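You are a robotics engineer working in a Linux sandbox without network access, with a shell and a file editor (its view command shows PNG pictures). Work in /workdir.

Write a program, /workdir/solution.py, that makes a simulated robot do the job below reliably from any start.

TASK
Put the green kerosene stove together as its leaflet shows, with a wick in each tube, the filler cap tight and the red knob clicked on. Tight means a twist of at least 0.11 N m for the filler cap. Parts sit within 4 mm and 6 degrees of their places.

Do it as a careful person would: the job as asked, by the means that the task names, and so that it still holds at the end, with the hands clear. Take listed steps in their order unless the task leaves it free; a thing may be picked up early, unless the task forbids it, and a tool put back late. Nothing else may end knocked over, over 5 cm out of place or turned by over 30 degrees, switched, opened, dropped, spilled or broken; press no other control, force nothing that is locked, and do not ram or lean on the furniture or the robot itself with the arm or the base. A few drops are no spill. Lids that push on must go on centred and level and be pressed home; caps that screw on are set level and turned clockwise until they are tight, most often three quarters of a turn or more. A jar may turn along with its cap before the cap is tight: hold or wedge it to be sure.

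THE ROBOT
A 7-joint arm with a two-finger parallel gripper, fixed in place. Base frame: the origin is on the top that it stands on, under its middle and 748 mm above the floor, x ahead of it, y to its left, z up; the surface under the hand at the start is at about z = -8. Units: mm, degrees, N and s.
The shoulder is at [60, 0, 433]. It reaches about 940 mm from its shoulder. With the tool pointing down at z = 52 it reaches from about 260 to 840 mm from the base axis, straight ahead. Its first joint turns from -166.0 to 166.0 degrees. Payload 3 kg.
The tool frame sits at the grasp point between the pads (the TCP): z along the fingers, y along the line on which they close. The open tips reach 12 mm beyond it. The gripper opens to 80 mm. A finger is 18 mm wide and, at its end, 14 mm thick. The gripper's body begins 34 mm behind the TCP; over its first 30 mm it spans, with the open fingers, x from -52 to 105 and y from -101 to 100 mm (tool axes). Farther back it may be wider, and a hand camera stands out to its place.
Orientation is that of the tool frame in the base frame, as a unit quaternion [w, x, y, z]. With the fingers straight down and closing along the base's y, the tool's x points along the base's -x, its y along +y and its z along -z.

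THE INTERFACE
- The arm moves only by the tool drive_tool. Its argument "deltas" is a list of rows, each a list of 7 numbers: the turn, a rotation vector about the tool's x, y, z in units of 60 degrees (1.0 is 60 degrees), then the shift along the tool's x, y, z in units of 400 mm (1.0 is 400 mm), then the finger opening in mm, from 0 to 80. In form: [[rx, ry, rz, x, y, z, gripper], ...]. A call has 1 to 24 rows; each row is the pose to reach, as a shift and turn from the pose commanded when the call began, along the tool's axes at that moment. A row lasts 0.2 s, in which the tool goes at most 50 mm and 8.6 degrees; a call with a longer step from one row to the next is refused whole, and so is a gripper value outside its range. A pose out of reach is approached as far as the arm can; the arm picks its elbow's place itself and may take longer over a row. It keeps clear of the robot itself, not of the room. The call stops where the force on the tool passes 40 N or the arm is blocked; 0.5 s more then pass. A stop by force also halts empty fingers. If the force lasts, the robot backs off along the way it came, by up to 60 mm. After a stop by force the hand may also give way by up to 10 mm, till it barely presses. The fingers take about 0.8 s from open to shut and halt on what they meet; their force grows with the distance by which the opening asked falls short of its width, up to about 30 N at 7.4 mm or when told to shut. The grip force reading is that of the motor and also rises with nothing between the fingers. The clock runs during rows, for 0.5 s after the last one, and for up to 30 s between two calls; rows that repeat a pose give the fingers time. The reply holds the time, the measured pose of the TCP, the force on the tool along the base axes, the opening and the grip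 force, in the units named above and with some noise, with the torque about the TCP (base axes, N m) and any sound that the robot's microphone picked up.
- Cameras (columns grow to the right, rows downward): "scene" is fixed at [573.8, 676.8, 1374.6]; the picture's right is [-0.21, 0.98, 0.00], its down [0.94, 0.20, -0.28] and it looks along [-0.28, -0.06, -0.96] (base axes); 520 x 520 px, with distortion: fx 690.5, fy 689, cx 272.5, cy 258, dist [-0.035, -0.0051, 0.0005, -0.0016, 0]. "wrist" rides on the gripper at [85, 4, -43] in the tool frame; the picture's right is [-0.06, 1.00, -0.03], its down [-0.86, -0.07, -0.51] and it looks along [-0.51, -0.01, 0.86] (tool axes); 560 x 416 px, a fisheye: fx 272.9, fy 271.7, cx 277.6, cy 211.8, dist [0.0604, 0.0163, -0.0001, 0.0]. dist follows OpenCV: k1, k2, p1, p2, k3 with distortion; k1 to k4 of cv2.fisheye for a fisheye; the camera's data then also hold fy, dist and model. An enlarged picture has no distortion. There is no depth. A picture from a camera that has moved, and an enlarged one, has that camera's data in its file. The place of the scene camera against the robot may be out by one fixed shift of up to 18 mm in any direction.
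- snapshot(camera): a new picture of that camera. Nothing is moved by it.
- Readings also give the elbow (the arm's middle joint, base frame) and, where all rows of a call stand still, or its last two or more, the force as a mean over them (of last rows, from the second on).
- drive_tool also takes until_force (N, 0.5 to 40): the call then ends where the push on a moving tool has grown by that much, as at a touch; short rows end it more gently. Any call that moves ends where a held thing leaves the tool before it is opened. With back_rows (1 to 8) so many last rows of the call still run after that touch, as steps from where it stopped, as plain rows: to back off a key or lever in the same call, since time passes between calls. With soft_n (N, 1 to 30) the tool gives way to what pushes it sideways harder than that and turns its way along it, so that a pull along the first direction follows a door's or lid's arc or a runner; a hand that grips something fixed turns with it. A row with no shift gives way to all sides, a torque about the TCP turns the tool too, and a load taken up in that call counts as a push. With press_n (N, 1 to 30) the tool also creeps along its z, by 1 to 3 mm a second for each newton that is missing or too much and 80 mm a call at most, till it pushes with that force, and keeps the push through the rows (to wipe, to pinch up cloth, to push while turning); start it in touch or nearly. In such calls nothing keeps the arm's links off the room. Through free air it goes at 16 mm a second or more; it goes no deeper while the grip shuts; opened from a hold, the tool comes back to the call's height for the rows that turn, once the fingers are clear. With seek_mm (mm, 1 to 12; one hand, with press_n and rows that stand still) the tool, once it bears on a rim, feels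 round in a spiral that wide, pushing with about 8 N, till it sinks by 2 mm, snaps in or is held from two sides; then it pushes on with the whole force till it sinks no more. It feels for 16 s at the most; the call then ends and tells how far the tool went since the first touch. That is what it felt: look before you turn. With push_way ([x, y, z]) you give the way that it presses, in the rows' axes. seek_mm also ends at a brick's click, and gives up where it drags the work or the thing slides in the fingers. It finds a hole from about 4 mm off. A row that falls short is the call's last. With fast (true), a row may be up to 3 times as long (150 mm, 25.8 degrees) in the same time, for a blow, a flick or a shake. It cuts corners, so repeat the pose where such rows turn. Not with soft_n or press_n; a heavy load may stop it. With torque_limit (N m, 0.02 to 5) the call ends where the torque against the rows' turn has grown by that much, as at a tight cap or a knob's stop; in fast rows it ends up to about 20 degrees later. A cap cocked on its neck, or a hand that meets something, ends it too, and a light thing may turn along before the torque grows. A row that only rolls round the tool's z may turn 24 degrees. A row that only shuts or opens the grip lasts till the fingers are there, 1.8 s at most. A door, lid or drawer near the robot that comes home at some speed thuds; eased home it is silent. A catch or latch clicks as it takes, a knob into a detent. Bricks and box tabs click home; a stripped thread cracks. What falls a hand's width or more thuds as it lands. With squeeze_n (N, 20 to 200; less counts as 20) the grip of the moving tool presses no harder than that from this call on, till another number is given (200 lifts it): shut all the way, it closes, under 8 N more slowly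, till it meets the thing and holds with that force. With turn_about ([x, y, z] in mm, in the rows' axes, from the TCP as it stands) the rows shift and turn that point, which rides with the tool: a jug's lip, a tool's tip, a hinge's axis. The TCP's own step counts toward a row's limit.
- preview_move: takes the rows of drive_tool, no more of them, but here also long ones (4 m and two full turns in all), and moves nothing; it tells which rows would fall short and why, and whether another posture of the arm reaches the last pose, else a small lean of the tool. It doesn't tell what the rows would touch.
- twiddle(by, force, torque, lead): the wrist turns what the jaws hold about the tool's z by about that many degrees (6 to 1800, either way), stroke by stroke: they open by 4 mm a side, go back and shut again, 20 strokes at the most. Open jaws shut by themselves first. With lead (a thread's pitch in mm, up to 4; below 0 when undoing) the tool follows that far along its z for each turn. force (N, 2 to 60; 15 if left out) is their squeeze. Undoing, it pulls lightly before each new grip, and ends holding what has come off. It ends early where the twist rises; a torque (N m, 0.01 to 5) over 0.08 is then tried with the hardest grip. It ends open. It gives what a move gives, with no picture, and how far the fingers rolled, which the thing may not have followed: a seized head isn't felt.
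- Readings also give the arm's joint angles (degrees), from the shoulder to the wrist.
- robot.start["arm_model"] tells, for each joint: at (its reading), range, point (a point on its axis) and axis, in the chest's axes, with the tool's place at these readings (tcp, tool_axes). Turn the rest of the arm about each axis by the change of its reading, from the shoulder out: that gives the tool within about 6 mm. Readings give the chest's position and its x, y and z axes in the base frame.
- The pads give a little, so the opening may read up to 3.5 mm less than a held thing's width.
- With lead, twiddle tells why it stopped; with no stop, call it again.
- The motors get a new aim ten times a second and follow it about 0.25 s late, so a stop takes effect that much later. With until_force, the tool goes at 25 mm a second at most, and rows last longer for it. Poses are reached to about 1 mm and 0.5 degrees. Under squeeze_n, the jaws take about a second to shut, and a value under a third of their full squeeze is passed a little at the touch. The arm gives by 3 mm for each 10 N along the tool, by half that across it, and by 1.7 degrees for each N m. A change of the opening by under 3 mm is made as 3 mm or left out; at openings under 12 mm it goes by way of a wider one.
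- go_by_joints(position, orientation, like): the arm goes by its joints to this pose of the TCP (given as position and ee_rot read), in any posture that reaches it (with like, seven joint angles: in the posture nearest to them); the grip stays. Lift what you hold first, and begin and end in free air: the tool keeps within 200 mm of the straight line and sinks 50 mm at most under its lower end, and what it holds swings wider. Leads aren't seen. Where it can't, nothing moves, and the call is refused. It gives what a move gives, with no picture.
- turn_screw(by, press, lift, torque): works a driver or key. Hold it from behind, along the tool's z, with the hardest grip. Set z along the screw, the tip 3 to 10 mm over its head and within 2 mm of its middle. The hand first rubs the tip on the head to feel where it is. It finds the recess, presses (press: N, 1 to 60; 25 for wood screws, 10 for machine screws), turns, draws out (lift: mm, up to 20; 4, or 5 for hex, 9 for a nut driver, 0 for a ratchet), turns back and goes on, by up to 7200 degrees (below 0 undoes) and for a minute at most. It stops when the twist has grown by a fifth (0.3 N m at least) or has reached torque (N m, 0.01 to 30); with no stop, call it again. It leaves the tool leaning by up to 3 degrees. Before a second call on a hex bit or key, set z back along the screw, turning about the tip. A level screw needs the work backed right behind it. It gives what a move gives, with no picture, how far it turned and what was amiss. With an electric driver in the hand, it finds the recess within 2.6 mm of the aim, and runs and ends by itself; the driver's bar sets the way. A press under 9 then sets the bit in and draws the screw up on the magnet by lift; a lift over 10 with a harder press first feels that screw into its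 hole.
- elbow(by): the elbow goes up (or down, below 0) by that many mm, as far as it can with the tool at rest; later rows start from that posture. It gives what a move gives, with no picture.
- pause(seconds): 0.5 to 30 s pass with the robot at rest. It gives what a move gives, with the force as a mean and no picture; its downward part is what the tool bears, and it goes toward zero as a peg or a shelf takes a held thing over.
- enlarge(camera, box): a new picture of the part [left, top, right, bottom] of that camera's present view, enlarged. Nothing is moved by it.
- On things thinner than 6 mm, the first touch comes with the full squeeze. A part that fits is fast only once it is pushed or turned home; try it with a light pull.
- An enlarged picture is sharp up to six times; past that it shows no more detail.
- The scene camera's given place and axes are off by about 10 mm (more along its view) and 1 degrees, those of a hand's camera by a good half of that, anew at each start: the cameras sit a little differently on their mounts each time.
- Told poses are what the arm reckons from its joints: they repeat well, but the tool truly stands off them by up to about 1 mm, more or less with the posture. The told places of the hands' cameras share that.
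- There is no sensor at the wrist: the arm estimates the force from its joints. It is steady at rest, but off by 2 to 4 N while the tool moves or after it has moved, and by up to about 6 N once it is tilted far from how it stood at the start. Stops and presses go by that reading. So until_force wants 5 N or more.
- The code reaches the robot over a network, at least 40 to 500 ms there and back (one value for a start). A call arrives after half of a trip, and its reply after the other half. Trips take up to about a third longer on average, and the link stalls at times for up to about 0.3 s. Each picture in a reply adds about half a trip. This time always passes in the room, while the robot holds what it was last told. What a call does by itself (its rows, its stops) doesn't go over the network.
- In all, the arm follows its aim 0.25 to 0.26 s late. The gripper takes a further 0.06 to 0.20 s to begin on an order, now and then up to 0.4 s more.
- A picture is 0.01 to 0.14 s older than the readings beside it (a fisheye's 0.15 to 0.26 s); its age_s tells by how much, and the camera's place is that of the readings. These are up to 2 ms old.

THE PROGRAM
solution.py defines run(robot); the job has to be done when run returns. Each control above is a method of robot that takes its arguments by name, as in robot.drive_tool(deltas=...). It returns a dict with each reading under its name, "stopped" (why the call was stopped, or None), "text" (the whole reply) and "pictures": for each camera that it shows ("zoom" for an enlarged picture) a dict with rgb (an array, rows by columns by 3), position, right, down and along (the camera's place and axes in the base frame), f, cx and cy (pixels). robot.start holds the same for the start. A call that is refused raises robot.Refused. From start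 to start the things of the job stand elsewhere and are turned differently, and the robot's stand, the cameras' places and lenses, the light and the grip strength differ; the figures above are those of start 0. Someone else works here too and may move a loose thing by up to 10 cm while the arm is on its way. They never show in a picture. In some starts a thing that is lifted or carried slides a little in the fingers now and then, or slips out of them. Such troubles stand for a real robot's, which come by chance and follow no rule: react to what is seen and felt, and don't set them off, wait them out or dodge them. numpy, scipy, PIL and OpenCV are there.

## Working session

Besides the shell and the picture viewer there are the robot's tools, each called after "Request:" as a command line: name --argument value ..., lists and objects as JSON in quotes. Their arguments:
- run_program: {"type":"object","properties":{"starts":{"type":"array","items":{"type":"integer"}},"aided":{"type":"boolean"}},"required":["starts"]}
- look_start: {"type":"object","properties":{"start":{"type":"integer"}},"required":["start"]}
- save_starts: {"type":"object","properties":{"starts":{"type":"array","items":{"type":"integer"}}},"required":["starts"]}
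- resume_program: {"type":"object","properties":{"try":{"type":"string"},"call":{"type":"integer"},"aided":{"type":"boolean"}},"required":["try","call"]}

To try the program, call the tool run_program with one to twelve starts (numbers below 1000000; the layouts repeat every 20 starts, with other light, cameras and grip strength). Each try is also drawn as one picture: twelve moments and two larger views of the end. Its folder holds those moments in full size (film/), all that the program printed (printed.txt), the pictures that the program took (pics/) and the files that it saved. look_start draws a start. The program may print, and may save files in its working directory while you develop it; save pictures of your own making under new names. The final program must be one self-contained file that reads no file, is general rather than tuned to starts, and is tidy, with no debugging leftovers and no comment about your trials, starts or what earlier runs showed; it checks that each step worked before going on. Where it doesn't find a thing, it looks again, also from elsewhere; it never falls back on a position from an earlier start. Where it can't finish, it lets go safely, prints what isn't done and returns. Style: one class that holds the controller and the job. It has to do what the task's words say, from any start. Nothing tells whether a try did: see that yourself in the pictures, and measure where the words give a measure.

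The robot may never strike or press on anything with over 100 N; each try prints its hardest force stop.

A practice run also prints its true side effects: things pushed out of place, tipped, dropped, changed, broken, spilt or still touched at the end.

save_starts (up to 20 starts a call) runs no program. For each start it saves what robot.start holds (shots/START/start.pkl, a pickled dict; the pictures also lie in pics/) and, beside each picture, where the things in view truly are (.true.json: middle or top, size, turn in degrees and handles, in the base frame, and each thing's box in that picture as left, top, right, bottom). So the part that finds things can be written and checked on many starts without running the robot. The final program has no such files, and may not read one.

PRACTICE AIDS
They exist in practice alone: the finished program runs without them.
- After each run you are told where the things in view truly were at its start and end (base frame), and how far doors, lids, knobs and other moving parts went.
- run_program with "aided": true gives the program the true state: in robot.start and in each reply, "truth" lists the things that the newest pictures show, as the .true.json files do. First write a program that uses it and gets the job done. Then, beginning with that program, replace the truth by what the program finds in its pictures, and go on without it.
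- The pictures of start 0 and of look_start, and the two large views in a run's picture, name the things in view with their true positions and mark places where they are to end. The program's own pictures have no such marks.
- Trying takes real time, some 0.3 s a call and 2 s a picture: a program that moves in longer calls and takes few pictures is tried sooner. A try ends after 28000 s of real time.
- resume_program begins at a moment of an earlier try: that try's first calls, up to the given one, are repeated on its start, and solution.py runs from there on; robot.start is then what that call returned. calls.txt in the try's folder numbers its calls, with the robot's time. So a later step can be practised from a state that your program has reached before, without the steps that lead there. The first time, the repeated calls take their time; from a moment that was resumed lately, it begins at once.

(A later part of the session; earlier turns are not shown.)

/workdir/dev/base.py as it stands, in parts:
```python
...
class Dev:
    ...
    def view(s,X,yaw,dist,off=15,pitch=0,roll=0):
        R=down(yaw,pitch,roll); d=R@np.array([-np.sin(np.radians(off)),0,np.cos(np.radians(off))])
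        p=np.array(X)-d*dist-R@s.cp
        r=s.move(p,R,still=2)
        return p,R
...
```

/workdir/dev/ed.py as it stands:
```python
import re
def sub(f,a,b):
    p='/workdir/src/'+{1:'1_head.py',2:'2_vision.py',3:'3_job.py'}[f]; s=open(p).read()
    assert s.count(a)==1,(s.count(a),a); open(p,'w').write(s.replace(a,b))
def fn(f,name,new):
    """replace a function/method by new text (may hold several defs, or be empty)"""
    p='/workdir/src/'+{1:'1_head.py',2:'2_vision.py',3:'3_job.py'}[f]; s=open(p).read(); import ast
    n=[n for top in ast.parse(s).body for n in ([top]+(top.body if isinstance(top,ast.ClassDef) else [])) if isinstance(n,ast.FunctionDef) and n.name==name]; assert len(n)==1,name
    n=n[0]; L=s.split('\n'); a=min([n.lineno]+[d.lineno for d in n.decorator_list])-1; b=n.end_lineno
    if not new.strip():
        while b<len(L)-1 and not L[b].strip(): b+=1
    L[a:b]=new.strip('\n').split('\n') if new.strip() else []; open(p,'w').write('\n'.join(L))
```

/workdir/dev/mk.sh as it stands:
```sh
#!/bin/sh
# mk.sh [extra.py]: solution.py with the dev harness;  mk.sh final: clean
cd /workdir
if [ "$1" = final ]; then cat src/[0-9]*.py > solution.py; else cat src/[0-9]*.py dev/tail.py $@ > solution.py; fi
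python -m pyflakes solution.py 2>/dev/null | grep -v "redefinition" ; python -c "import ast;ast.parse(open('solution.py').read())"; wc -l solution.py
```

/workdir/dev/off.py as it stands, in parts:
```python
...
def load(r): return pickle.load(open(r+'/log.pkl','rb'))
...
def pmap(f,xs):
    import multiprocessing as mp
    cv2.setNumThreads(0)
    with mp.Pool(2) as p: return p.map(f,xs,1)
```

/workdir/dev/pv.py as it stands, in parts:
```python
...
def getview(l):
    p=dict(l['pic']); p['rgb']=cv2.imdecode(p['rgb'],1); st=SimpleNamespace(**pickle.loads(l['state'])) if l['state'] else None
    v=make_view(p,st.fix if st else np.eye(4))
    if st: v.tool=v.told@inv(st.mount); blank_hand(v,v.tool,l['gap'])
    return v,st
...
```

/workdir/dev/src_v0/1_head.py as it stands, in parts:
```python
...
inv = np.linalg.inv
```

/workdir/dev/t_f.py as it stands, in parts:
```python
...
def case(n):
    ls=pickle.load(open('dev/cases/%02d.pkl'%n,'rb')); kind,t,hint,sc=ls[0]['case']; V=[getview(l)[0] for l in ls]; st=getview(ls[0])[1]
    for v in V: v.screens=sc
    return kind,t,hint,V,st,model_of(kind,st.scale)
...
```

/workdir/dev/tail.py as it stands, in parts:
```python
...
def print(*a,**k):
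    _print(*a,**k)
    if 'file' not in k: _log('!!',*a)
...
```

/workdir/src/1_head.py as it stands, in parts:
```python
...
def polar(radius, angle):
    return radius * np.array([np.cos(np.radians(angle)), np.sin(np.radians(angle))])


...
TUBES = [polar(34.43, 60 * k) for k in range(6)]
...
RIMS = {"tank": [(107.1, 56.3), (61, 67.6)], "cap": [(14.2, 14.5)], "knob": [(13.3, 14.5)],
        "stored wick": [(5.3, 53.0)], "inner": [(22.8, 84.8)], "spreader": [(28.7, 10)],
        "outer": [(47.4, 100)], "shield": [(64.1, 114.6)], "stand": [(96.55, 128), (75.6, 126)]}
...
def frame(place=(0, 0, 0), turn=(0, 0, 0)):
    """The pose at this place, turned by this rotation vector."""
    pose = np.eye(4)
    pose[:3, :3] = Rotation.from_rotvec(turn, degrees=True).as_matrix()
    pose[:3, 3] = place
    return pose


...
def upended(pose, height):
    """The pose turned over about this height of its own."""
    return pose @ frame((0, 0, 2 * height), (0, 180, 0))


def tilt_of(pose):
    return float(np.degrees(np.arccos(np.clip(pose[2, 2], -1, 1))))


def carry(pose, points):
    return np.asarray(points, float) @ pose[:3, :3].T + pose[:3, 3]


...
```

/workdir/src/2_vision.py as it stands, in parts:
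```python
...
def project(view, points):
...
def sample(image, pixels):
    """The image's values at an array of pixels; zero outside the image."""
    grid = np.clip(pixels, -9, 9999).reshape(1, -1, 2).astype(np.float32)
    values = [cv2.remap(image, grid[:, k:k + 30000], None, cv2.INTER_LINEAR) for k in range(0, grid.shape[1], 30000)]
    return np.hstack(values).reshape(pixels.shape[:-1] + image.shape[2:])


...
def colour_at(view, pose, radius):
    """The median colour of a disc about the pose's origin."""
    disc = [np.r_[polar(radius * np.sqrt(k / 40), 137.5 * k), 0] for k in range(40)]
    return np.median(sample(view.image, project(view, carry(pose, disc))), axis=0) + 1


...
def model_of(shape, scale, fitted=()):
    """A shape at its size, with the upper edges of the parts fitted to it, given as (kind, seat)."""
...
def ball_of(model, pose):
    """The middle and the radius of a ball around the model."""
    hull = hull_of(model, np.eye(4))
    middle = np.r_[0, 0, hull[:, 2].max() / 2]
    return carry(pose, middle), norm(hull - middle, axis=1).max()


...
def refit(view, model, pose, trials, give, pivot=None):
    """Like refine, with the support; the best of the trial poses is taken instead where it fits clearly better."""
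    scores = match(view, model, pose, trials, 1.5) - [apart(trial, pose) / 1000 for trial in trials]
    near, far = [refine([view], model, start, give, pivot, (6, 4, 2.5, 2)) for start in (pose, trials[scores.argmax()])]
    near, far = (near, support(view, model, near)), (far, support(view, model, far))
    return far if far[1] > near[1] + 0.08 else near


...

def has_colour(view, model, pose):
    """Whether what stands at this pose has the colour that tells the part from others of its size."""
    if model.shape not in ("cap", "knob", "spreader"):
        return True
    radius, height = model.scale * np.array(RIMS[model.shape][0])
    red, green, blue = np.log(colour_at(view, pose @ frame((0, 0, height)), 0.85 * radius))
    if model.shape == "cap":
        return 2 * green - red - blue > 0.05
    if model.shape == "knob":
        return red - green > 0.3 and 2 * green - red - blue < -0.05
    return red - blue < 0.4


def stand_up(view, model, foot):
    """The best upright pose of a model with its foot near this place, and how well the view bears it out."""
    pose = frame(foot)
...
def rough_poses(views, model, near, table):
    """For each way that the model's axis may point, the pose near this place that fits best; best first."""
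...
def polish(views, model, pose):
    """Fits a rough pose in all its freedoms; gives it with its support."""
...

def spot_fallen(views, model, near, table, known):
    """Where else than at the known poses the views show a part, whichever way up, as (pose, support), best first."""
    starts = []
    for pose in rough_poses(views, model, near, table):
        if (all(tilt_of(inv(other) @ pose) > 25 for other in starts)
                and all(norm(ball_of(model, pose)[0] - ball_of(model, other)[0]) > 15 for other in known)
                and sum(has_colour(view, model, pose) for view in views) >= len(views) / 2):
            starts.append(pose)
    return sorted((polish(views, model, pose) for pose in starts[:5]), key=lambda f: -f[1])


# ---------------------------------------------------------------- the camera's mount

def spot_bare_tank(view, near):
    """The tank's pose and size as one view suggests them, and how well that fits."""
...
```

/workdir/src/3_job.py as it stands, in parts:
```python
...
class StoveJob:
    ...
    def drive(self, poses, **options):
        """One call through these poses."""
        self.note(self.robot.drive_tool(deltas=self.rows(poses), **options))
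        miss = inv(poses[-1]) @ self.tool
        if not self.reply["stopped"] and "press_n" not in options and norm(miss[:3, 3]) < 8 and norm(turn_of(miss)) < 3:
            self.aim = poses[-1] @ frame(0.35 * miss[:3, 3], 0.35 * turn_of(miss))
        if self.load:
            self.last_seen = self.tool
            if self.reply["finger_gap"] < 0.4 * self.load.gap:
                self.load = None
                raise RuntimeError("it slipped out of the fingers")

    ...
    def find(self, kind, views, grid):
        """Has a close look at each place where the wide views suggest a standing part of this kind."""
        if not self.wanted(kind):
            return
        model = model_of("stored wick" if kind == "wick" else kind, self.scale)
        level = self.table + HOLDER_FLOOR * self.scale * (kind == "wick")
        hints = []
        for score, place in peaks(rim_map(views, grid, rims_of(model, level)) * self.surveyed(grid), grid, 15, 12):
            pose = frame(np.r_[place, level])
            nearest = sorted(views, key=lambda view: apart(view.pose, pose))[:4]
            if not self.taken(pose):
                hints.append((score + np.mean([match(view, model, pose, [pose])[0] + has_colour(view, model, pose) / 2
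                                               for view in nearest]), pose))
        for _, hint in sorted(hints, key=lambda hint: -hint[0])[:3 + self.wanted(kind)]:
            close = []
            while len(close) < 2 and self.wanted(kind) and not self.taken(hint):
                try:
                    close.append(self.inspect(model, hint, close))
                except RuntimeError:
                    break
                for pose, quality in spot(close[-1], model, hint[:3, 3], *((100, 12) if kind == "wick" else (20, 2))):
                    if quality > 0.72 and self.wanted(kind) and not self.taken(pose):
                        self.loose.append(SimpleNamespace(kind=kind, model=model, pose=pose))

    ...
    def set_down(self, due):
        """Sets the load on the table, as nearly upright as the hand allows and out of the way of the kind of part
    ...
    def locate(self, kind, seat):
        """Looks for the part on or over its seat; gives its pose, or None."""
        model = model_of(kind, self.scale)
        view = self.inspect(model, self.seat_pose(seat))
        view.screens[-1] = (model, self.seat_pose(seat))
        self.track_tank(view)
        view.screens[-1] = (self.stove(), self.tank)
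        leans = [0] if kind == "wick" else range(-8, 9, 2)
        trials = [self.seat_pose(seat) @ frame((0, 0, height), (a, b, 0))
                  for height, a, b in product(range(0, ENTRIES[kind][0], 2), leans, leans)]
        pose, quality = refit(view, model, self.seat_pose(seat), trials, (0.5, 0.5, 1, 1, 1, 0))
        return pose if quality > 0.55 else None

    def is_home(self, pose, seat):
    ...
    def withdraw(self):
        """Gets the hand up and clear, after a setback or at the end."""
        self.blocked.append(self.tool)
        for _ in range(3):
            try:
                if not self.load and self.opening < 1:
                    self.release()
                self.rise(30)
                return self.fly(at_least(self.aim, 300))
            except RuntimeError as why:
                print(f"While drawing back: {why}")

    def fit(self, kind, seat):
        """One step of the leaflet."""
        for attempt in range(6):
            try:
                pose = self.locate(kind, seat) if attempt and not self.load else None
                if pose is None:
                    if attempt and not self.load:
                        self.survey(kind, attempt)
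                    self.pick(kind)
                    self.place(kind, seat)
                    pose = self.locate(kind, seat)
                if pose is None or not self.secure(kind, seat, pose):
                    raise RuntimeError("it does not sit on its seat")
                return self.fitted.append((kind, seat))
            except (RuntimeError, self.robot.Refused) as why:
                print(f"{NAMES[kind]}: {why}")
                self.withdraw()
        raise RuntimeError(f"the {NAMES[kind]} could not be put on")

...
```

View /workdir/v/a.png

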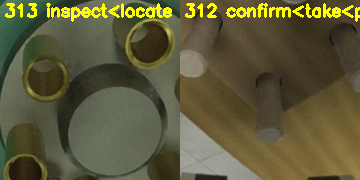

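```bash
cd /workdir && cat > dev/t_wc.py <<'E'
from pv import *
def one(r):
    out=[]
    try: L=load(r)['pics']
    except Exception as e: return out
    for i,l in enumerate(L):
        if 'locate' not in l['who']: continue
        F=[f for f in l['fits'] if f[0].shape=='wick']
        T=l['pic'].get('truth')
        if not F or not T: continue
        v,st=getview(l); m=model_of('wick',st.scale)
        for k,at in enumerate(TUBES):
            seat=st.tank@frame(st.scale*np.r_[at,83.5]); c=carry(seat,[0,0,27*st.scale])
            true=any(t['name']=='stove wick' and norm(c-t['centre'])<5 for t in T)
            fitted=[f for f in st.fitted if norm(np.array(f[1][:2])-at)>1]
            v.screens=[(model_of('tank',st.scale,fitted),st.tank)]
            trials=[seat@frame((0,0,h)) for h in range(0,37,2)]
            pose,q=refit(v,m,seat,trials,(0.5,0.5,1,1,1,0))
            col=colour_at(v,pose@frame((0,0,53.5*st.scale)),4*st.scale)
            ref=colour_at(v,st.tank@frame((0,0,103.4*st.scale)),12*st.scale)
            out.append((r[5:],i,k,true,q,pose[2,3]-seat[2,3],col,ref))
    return out
R=sum(pmap(one,sorted(glob.glob('runs/019*')+glob.glob('runs/023*'))),[])
pickle.dump(R,open('/tmp/wc.pkl','wb'))
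for t in (True,False):
    S=[x for x in R if x[3]==t]; q=np.array([x[4] for x in S]); c=np.log([x[6] for x in S]); ref=np.log([x[7] for x in S])
    P=(0,1,10,50,90,99,100)
    print(t,len(S),'q',np.percentile(q,P)); print('  r-b',np.percentile(c[:,0]-c[:,2],P)); print('  r-b rel',np.percentile((c-ref)[:,0]-(c-ref)[:,2],P)); print('  b rel',np.percentile((c-ref)[:,2],P))
E
python dev/t_wc.py
```

```text
True 218 q [0.76 0.81 0.87 0.94 0.98 1.   1.  ]
  r-b [0.01 0.02 0.08 0.22 0.3  0.34 0.35]
  r-b rel [-0.21 -0.2  -0.14 -0.04  0.06  0.09  0.1 ]
  b rel [-0.04  0.01  0.18  0.52  1.1   1.37  1.41]
False 214 q [0.21 0.23 0.31 0.45 0.6  0.73 0.76]
  r-b [-0.48 -0.45 -0.33  0.02  0.98  1.34  1.41]
  r-b rel [-0.69 -0.66 -0.48 -0.27  0.76  1.14  1.23]
  b rel [-1.76 -1.52 -1.12 -0.29  0.14  0.4   0.58]
```

```bash
cd /workdir && python - <<'E'
import pickle,numpy as np
np.set_printoptions(precision=2,suppress=True)
R=pickle.load(open('/tmp/wc.pkl','rb'))
for x in sorted([x for x in R if not x[3] and x[4]>0.58],key=lambda x:-x[4]): print(x[0],x[1],x[2],'%.2f %.1f'%x[4:6],x[6],x[7],'%.2f'%np.log(x[6][0]/x[6][2]))
E
```

```text
019_start12 85 5 0.76 4.3 [35.37 84.56 39.93] [81.6  70.24 57.79] -0.12
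019_start5 47 3 0.73 0.3 [79.72 56.44 31.71] [75.7  67.74 54.58] 0.92
023_start4 105 2 0.73 0.2 [69.84 54.8  29.69] [125.99 125.13 112.91] 0.86
019_start11 61 5 0.71 4.1 [27.06 52.8  34.81] [101.27  96.96  87.34] -0.25
023_start18 105 2 0.71 0.1 [64.8  50.79 29.36] [122.44 116.42 108.47] 0.79
023_start18 132 2 0.69 0.7 [68.36 53.4  32.17] [128.52 122.2  113.39] 0.75
023_start1 313 0 0.69 0.1 [132.85 139.79 116.09] [102.85 109.04  89.7 ] 0.13
019_start5 47 1 0.67 0.3 [37.41 68.61 36.95] [75.7  67.74 54.58] 0.01
023_start17 193 3 0.66 -0.3 [72.26 57.32 37.63] [80.19 78.97 71.72] 0.65
019_start7 69 5 0.65 3.0 [20.84 45.59 33.07] [109.59 107.47 101.04] -0.46
019_start11 46 4 0.65 0.3 [72.4  81.51 54.36] [94.54 89.4  81.42] 0.29
019_start34 66 5 0.65 1.5 [22.59 45.7  26.19] [97.79 90.06 68.65] -0.15
023_start4 105 3 0.65 18.0 [145.37 142.3  127.19] [125.99 125.13 112.91] 0.13
023_start4 133 4 0.62 0.1 [86.12 71.72 36.23] [115.75 113.77 103.92] 0.87
019_start0 84 5 0.62 4.5 [30.22 53.56 33.66] [125.05 116.73  96.49] -0.11
023_start17 228 2 0.62 6.3 [61.95 50.28 36.65] [109.76 108.54 100.1 ] 0.52
023_start4 133 3 0.61 0.1 [115.84  98.6   39.16] [115.75 113.77 103.92] 1.08
019_start8 56 4 0.61 0.3 [98.42 88.96 70.09] [97.15 91.2  78.53] 0.34
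019_start9 56 3 0.61 -0.2 [63.48 43.44 27.01] [71.36 57.41 50.69] 0.85
023_start17 193 4 0.61 15.2 [ 61.11 103.89  73.86] [80.19 78.97 71.72] -0.19
023_start4 105 4 0.60 -0.1 [53.61 96.2  71.01] [125.99 125.13 112.91] -0.28
023_start17 162 1 0.60 0.1 [52.7  89.48 62.13] [82.4  81.48 73.97] -0.16
023_start17 228 3 0.59 13.7 [124.31 121.56 111.72] [109.76 108.54 100.1 ] 0.11
023_start18 132 4 0.59 0.4 [ 58.54 109.12  77.08] [128.52 122.2  113.39] -0.28
```

```bash
cd /workdir && sed -i 's/col=colour_at(v,pose@frame((0,0,53.5\*st.scale)),4\*st.scale)/col=colour_at(v,seat@frame((0,0,31*st.scale)),4.2*st.scale)/' dev/t_wc.py && python dev/t_wc.py
```

```text
True 218 q [0.76 0.81 0.87 0.94 0.98 1.   1.  ]
  r-b [0.07 0.09 0.19 0.35 0.49 0.6  0.62]
  r-b rel [-0.15 -0.14 -0.    0.08  0.24  0.35  0.37]
  b rel [-0.92 -0.86 -0.6  -0.25  0.27  0.91  1.05]
False 214 q [0.21 0.23 0.31 0.45 0.6  0.73 0.76]
  r-b [0.23 0.34 0.83 1.16 1.49 1.99 2.23]
  r-b rel [0.09 0.15 0.68 0.89 1.27 1.71 1.95]
  b rel [-2.47 -2.41 -2.12 -1.69 -1.02 -0.03  0.05]
```

```bash
cd /workdir && python - <<'E'
import pickle,numpy as np
np.set_printoptions(precision=2,suppress=True)
R=pickle.load(open('/tmp/wc.pkl','rb'))
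rb=lambda c:np.log(c[0]/c[2])
for x in sorted([x for x in R if not x[3] and rb(x[6])-rb(x[7])<0.62],key=lambda x:-x[4]): print(x[0],x[1],x[2],'%.2f %.1f'%x[4:6],x[6],x[7],'%.2f %.2f'%(rb(x[6]),rb(x[6])-rb(x[7])))
E
```

```text
019_start5 47 3 0.73 0.3 [75.89 56.93 39.34] [75.7  67.74 54.58] 0.66 0.33
023_start4 105 2 0.73 0.2 [77.13 63.33 39.09] [125.99 125.13 112.91] 0.68 0.57
023_start18 105 2 0.71 0.1 [76.25 64.43 51.93] [122.44 116.42 108.47] 0.38 0.26
023_start18 132 2 0.69 0.7 [81.01 69.67 56.99] [128.52 122.2  113.39] 0.35 0.23
023_start17 193 3 0.66 -0.3 [75.11 62.55 46.75] [80.19 78.97 71.72] 0.47 0.36
023_start4 133 4 0.62 0.1 [92.65 80.2  57.84] [115.75 113.77 103.92] 0.47 0.36
019_start0 46 2 0.58 0.4 [64.71 55.84 40.74] [100.7   94.39  78.84] 0.46 0.22
023_start10 189 3 0.58 -0.2 [90.9  69.79 50.  ] [73.77 63.06 55.77] 0.60 0.32
019_start11 46 3 0.57 -0.0 [109.19  98.46  86.  ] [94.54 89.4  81.42] 0.24 0.09
019_start3 47 3 0.56 0.8 [76.47 66.68 54.34] [76.66 69.76 62.91] 0.34 0.14
019_start34 51 3 0.54 -0.4 [92.6  81.99 59.57] [96.16 90.01 70.64] 0.44 0.13
019_start7 54 3 0.54 -0.0 [93.43 84.7  74.  ] [78.92 78.01 74.93] 0.23 0.18
019_start6 47 4 0.50 0.1 [88.97 75.61 54.69] [119.98 113.42  94.88] 0.49 0.25
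023_start10 205 3 0.49 -0.0 [87.44 68.42 51.31] [66.9  56.77 50.58] 0.53 0.25
023_start17 162 3 0.48 0.1 [85.12 73.3  60.17] [82.4  81.48 73.97] 0.35 0.24
019_start12 48 0 0.26 -0.6 [70.62 66.62 41.04] [128.93 115.94  99.44] 0.54 0.28
```

```bash
cd /workdir && cat dev/t_f.py; ls dev/cases | tr '\n' ' '
```

```text
from pv import *
def case(n):
    ls=pickle.load(open('dev/cases/%02d.pkl'%n,'rb')); kind,t,hint,sc=ls[0]['case']; V=[getview(l)[0] for l in ls]; st=getview(ls[0])[1]
    for v in V: v.screens=sc
    return kind,t,hint,V,st,model_of(kind,st.scale)
def one(n):
    kind,t,hint,V,st,m=case(n); t0=time.time(); lift=55*(t['foot_top_z'][0]-st.table>40)
    p,q=spot_fallen(V,m,hint[:3,3]+(0,0,lift),st.table); top=143 if kind=='stand' else max(d.high for d in m.drums)
    e=norm(carry(p,(0,0,top/2*m.scale))-t['centre']); pickle.dump((p,q),open('dev/cases/%02d.res'%n,'wb'))
    return '%d %s q%.2f e%.0f t%d/%.0f %.0fs'%(n,kind[:4],q,e,t['tilt'],tilt_of(p),time.time()-t0)+(' BAD' if e>4 or abs(t['tilt']-tilt_of(p))>6 else '')
if __name__=='__main__': print(' | '.join(pmap(one,[int(a) for a in sys.argv[1:]] or range(44))))
00.pkl 00.res 01.pkl 01.res 02.pkl 02.res 03.pkl 03.res 04.pkl 04.res 05.pkl 05.res 06.pkl 06.res 07.pkl 07.res 08.pkl 08.res 09.pkl 09.res 10.pkl 10.res 11.pkl 11.res 12.pkl 12.res 13.pkl 13.res 14.pkl 14.res 15.pkl 15.res 16.pkl 16.res 17.pkl 17.res 18.pkl 18.res 19.pkl 19.res 20.pkl 20.res 21.pkl 21.res 22.pkl 22.res 23.pkl 23.res 24.pkl 24.res 25.pkl 25.res 26.pkl 26.res 27.pkl 27.res 28.pkl 28.res 29.pkl 29.res 30.pkl 30.res 31.pkl 31.res 32.pkl 32.res 33.pkl 33.res 34.pkl 34.res 35.pkl 35.res 36.pkl 36.res 37.pkl 37.res 38.pkl 38.res 39.pkl 39.res 40.pkl 40.res 41.pkl 41.res 42.pkl 42.res 43.pkl 43.res cl_019_start11_0.npy cl_019_start12_0.npy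 cl_019_start13_0.npy cl_019_start3_0.npy cl_019_start5_0.npy cl_019_start6_0.npy cl_019_start7_0.npy cl_019_start8_0.npy cl_019_start9_0.npy cl_023_start10_0.npy cl_023_start10_4.npy cl_023_start14_0.npy cl_023_start15_0.npy cl_023_start16_0.npy cl_023_start17_0.npy cl_023_start18_0.npy cl_023_start19_0.npy cl_023_start1_0.npy cl_023_start2_0.npy cl_023_start4_0.npy 
```

```bash
cd /workdir && cat > dev/t_we.py <<'E'
from t_f import *
def rb(v,p,z,s): c=np.log(colour_at(v,p@frame((0,0,z*s)),3)); return c[0]-c[2]
for n in range(44):
    kind,t,hint,V,st,m=case(n)
    if kind!='wick': continue
    p,q=pickle.load(open('dev/cases/%02d.res'%n,'rb'))
    f=upended(p,27.1*m.scale); f,qf=polish(V,m,f)
    print(n,'%.2f flipped %.2f'%(q,qf),t['tilt'],round(tilt_of(p)),np.array([rb(v,p,8,m.scale)-rb(v,p,45,m.scale) for v in V]))
for r in sorted(glob.glob('runs/02[123]*')):
    L=load(r)['pics']; 
    for i,l in enumerate(L):
        F=[f for f in l['fits'] if f[0].shape=='wick' and f[2]>0.68]
        if 'search' in l['who'] and F and not [f for f in L[i-1]['fits'] if f[1] is F[0][1]]:
            V=[getview(x)[0] for x in L[i:i+4]]
            for m,p,q,_ in sorted(F,key=lambda f:-f[2])[:2]: print(r[5:],i,'%.2f'%q,p[:3,3],round(tilt_of(p)),np.array([rb(v,p,8,m.scale)-rb(v,p,45,m.scale) for v in V]))
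E
python dev/t_we.py
```

```text
4 0.79 flipped 0.85 10 167 [-0.22 -0.07 -0.18 -0.23]
8 0.92 flipped 0.88 90 90 [0.76 0.64 0.7  0.82]
15 0.91 flipped 0.87 90 89 [0.81 0.64 0.84 0.96]
21 0.95 flipped 0.83 90 89 [0.8  0.15 1.09 1.03]
30 0.80 flipped 0.74 90 88 [0.78 0.57 0.29 0.01]
33 0.93 flipped 0.89 90 90 [ 0.65  0.76  0.72 -0.1 ]
40 0.96 flipped 0.91 90 90 [0.76 0.68 0.86 0.65]
022_start15 285 0.94 [ 47.42 629.24  -4.94] 89 [0.81 0.75 0.94 0.73]
022_start15 285 0.92 [ 63.14 682.28  -4.36] 90 [-0.79 -0.75 -0.95 -0.74]
022_start18 308 0.77 [653.16 -65.5   78.31] 92 [-0.    0.03 -0.01  0.  ]
022_start18 308 0.75 [650.31 -62.94  74.64] 86 [-0.    0.03 -0.01  0.17]
022_start18 366 0.73 [665.78 -47.53  17.76] 91 [0.24 0.22 0.62 0.08]
```

```bash
cd /workdir/dev && cat > p19.py <<'E'
from ed import *
fn(2,'colour_at','''
def colour_at(view, pose, height, radius):
    """The logarithm of the median colour of a disc about the pose's axis."""
    disc = [np.r_[polar(radius * np.sqrt(k / 40), 137.5 * k), height] for k in range(40)]
    return np.log(np.median(sample(view.image, project(view, carry(pose, disc))), axis=0) + 1)


def brassiness(view, pose, height):
    red, _, blue = colour_at(view, pose, height, 3.5)
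    return red - blue
''')
fn(2,'has_colour','''
def has_colour(view, model, pose):
    """Whether what is at this pose has the colour that tells the part from others, or a wick's foot from its top."""
    if model.shape == "wick":
        return brassiness(view, pose, 8 * model.scale) > brassiness(view, pose, 45 * model.scale) + 0.1
    if model.shape not in ("cap", "knob", "spreader"):
        return True
    radius, height = model.scale * np.array(RIMS[model.shape][0])
    red, green, blue = colour_at(view, pose, height, 0.85 * radius)
    if model.shape == "cap":
        return 2 * green - red - blue > 0.05
    if model.shape == "knob":
        return red - green > 0.3 and 2 * green - red - blue < -0.05
    return red - blue < 0.4
''')
fn(2,'spot_fallen','''
def spot_fallen(views, model, near, table, known):
    """Where else than at the known poses the views show a part, whichever way up, as (pose, support), best first."""
    def plausible(pose):
        return (all(norm(ball_of(model, pose)[0] - ball_of(model, other)[0]) > 15 for other in known)
                and sum(has_colour(view, model, pose) for view in views) >= len(views) / 2)

    starts = []
    for pose in rough_poses(views, model, near, table):
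        if all(tilt_of(inv(other) @ pose) > 25 for other in starts) and plausible(pose):
            starts.append(pose)
    found = [polish(views, model, pose) for pose in starts[:5]]
    return sorted([f for f in found if plausible(f[0])], key=lambda f: -f[1])
''')
sub(3,'''        return pose if quality > 0.55 else None
''','''        if kind != "wick":
            return pose if quality > 0.55 else None
        empty_tube = brassiness(view, pose, 31 * self.scale) > brassiness(view, self.tank, 103 * self.scale) + 0.52
        return pose if quality > 0.68 and not empty_tube else None
''')
sub(3,'''            if self.load:
                self.set_down(None)
        self.withdraw()
''','''            self.let_go()
        self.withdraw()
''')
sub(3,'''    def fit(self, kind, seat):
''','''    def let_go(self):
        """Puts down what the hand still holds when the job can't be finished."""
        for _ in range(3):
            try:
                if self.load:
                    self.set_down(None)
            except (RuntimeError, self.robot.Refused) as why:
                print(f"While letting go: {why}")
                self.withdraw()

    def fit(self, kind, seat):
''')
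sub(3,'''            except RuntimeError as why:
                print(f"While drawing back''','''            except (RuntimeError, self.robot.Refused) as why:
                print(f"While drawing back''')
E
python p19.py && cd .. && sed -i 's/^    ch=j.choose;.*$/    ch=j.choose; j.choose=lambda k,l:([p for p in j.loose if p.model.shape=="wick"==k] or [ch(k,l)])[0]/' dev/x5.py && sed -i 's/p,q=spot_fallen(V,m,hint\[:3,3\]+(0,0,lift),st.table)/p,q=(spot_fallen(V,m,hint[:3,3]+(0,0,lift),st.table,[])+[(hint,0)])[0]/' dev/t_f.py && time python dev/t_f.py
```

```text
0 oute q0.93 e1 t64/64 7s | 1 inne q0.96 e1 t90/90 6s | 2 cap q0.92 e0 t180/180 11s | 3 stan q0.91 e0 t179/179 28s | 4 wick q0.78 e41 t10/0 7s BAD | 5 knob q0.96 e0 t0/0 13s | 6 stan q0.92 e1 t180/180 29s | 7 inne q0.92 e1 t90/90 7s | 8 wick q0.92 e1 t90/90 8s | 9 spre q0.85 e1 t143/143 10s | 10 stan q0.96 e2 t8/8 28s | 11 oute q0.97 e1 t90/90 7s | 12 cap q0.98 e2 t0/0 10s | 13 shie q0.97 e1 t0/0 7s | 14 knob q0.85 e2 t86/86 11s | 15 wick q0.91 e2 t90/89 7s | 16 spre q0.90 e1 t0/1 9s | 17 knob q0.99 e2 t0/1 11s | 18 stan q0.86 e4 t139/140 28s | 19 cap q0.89 e1 t180/180 11s | 20 cap q0.93 e1 t90/90 11s | 21 wick q0.95 e1 t90/89 7s | 22 oute q0.73 e2 t90/89 8s | 23 stan q0.94 e0 t180/180 28s | 24 stan q0.95 e0 t0/0 30s | 25 cap q0.97 e1 t90/90 12s | 26 spre q0.88 e1 t143/143 10s | 27 shie q0.76 e2 t31/148 7s BAD | 28 knob q0.66 e1 t90/88 12s | 29 oute q0.97 e1 t90/90 7s | 30 wick q0.80 e2 t90/88 7s | 31 shie q0.91 e2 t0/180 7s BAD | 32 spre q0.91 e1 t143/142 10s | 33 wick q0.93 e2 t90/90 8s | 34 oute q0.92 e1 t0/0 8s | 35 knob q0.73 e3 t86/88 12s | 36 inne q0.95 e2 t90/90 7s | 37 stan q0.92 e1 t40/40 26s | 38 spre q0.91 e1 t180/180 10s | 39 cap q0.97 e1 t180/180 12s | 40 wick q0.96 e1 t90/90 7s | 41 shie q0.95 e1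 t0/180 7s BAD | 42 knob q0.92 e1 t90/90 13s | 43 stan q0.64 e10 t68/66 25s BAD
real	4m42.038s
user	8m52.710s
sys	0m11.466s
```

```bash
cd /workdir && dev/mk.sh && awk 'length>120' src/*.py
```

```text
1606 solution.py
    """A cost for the work of getting a part upright that is held like this; over a table, the hand leans only so far."""
            self.loose.append(SimpleNamespace(kind=kind, model=model, pose=rested(model, cheapest(found)[1], self.table)))
```

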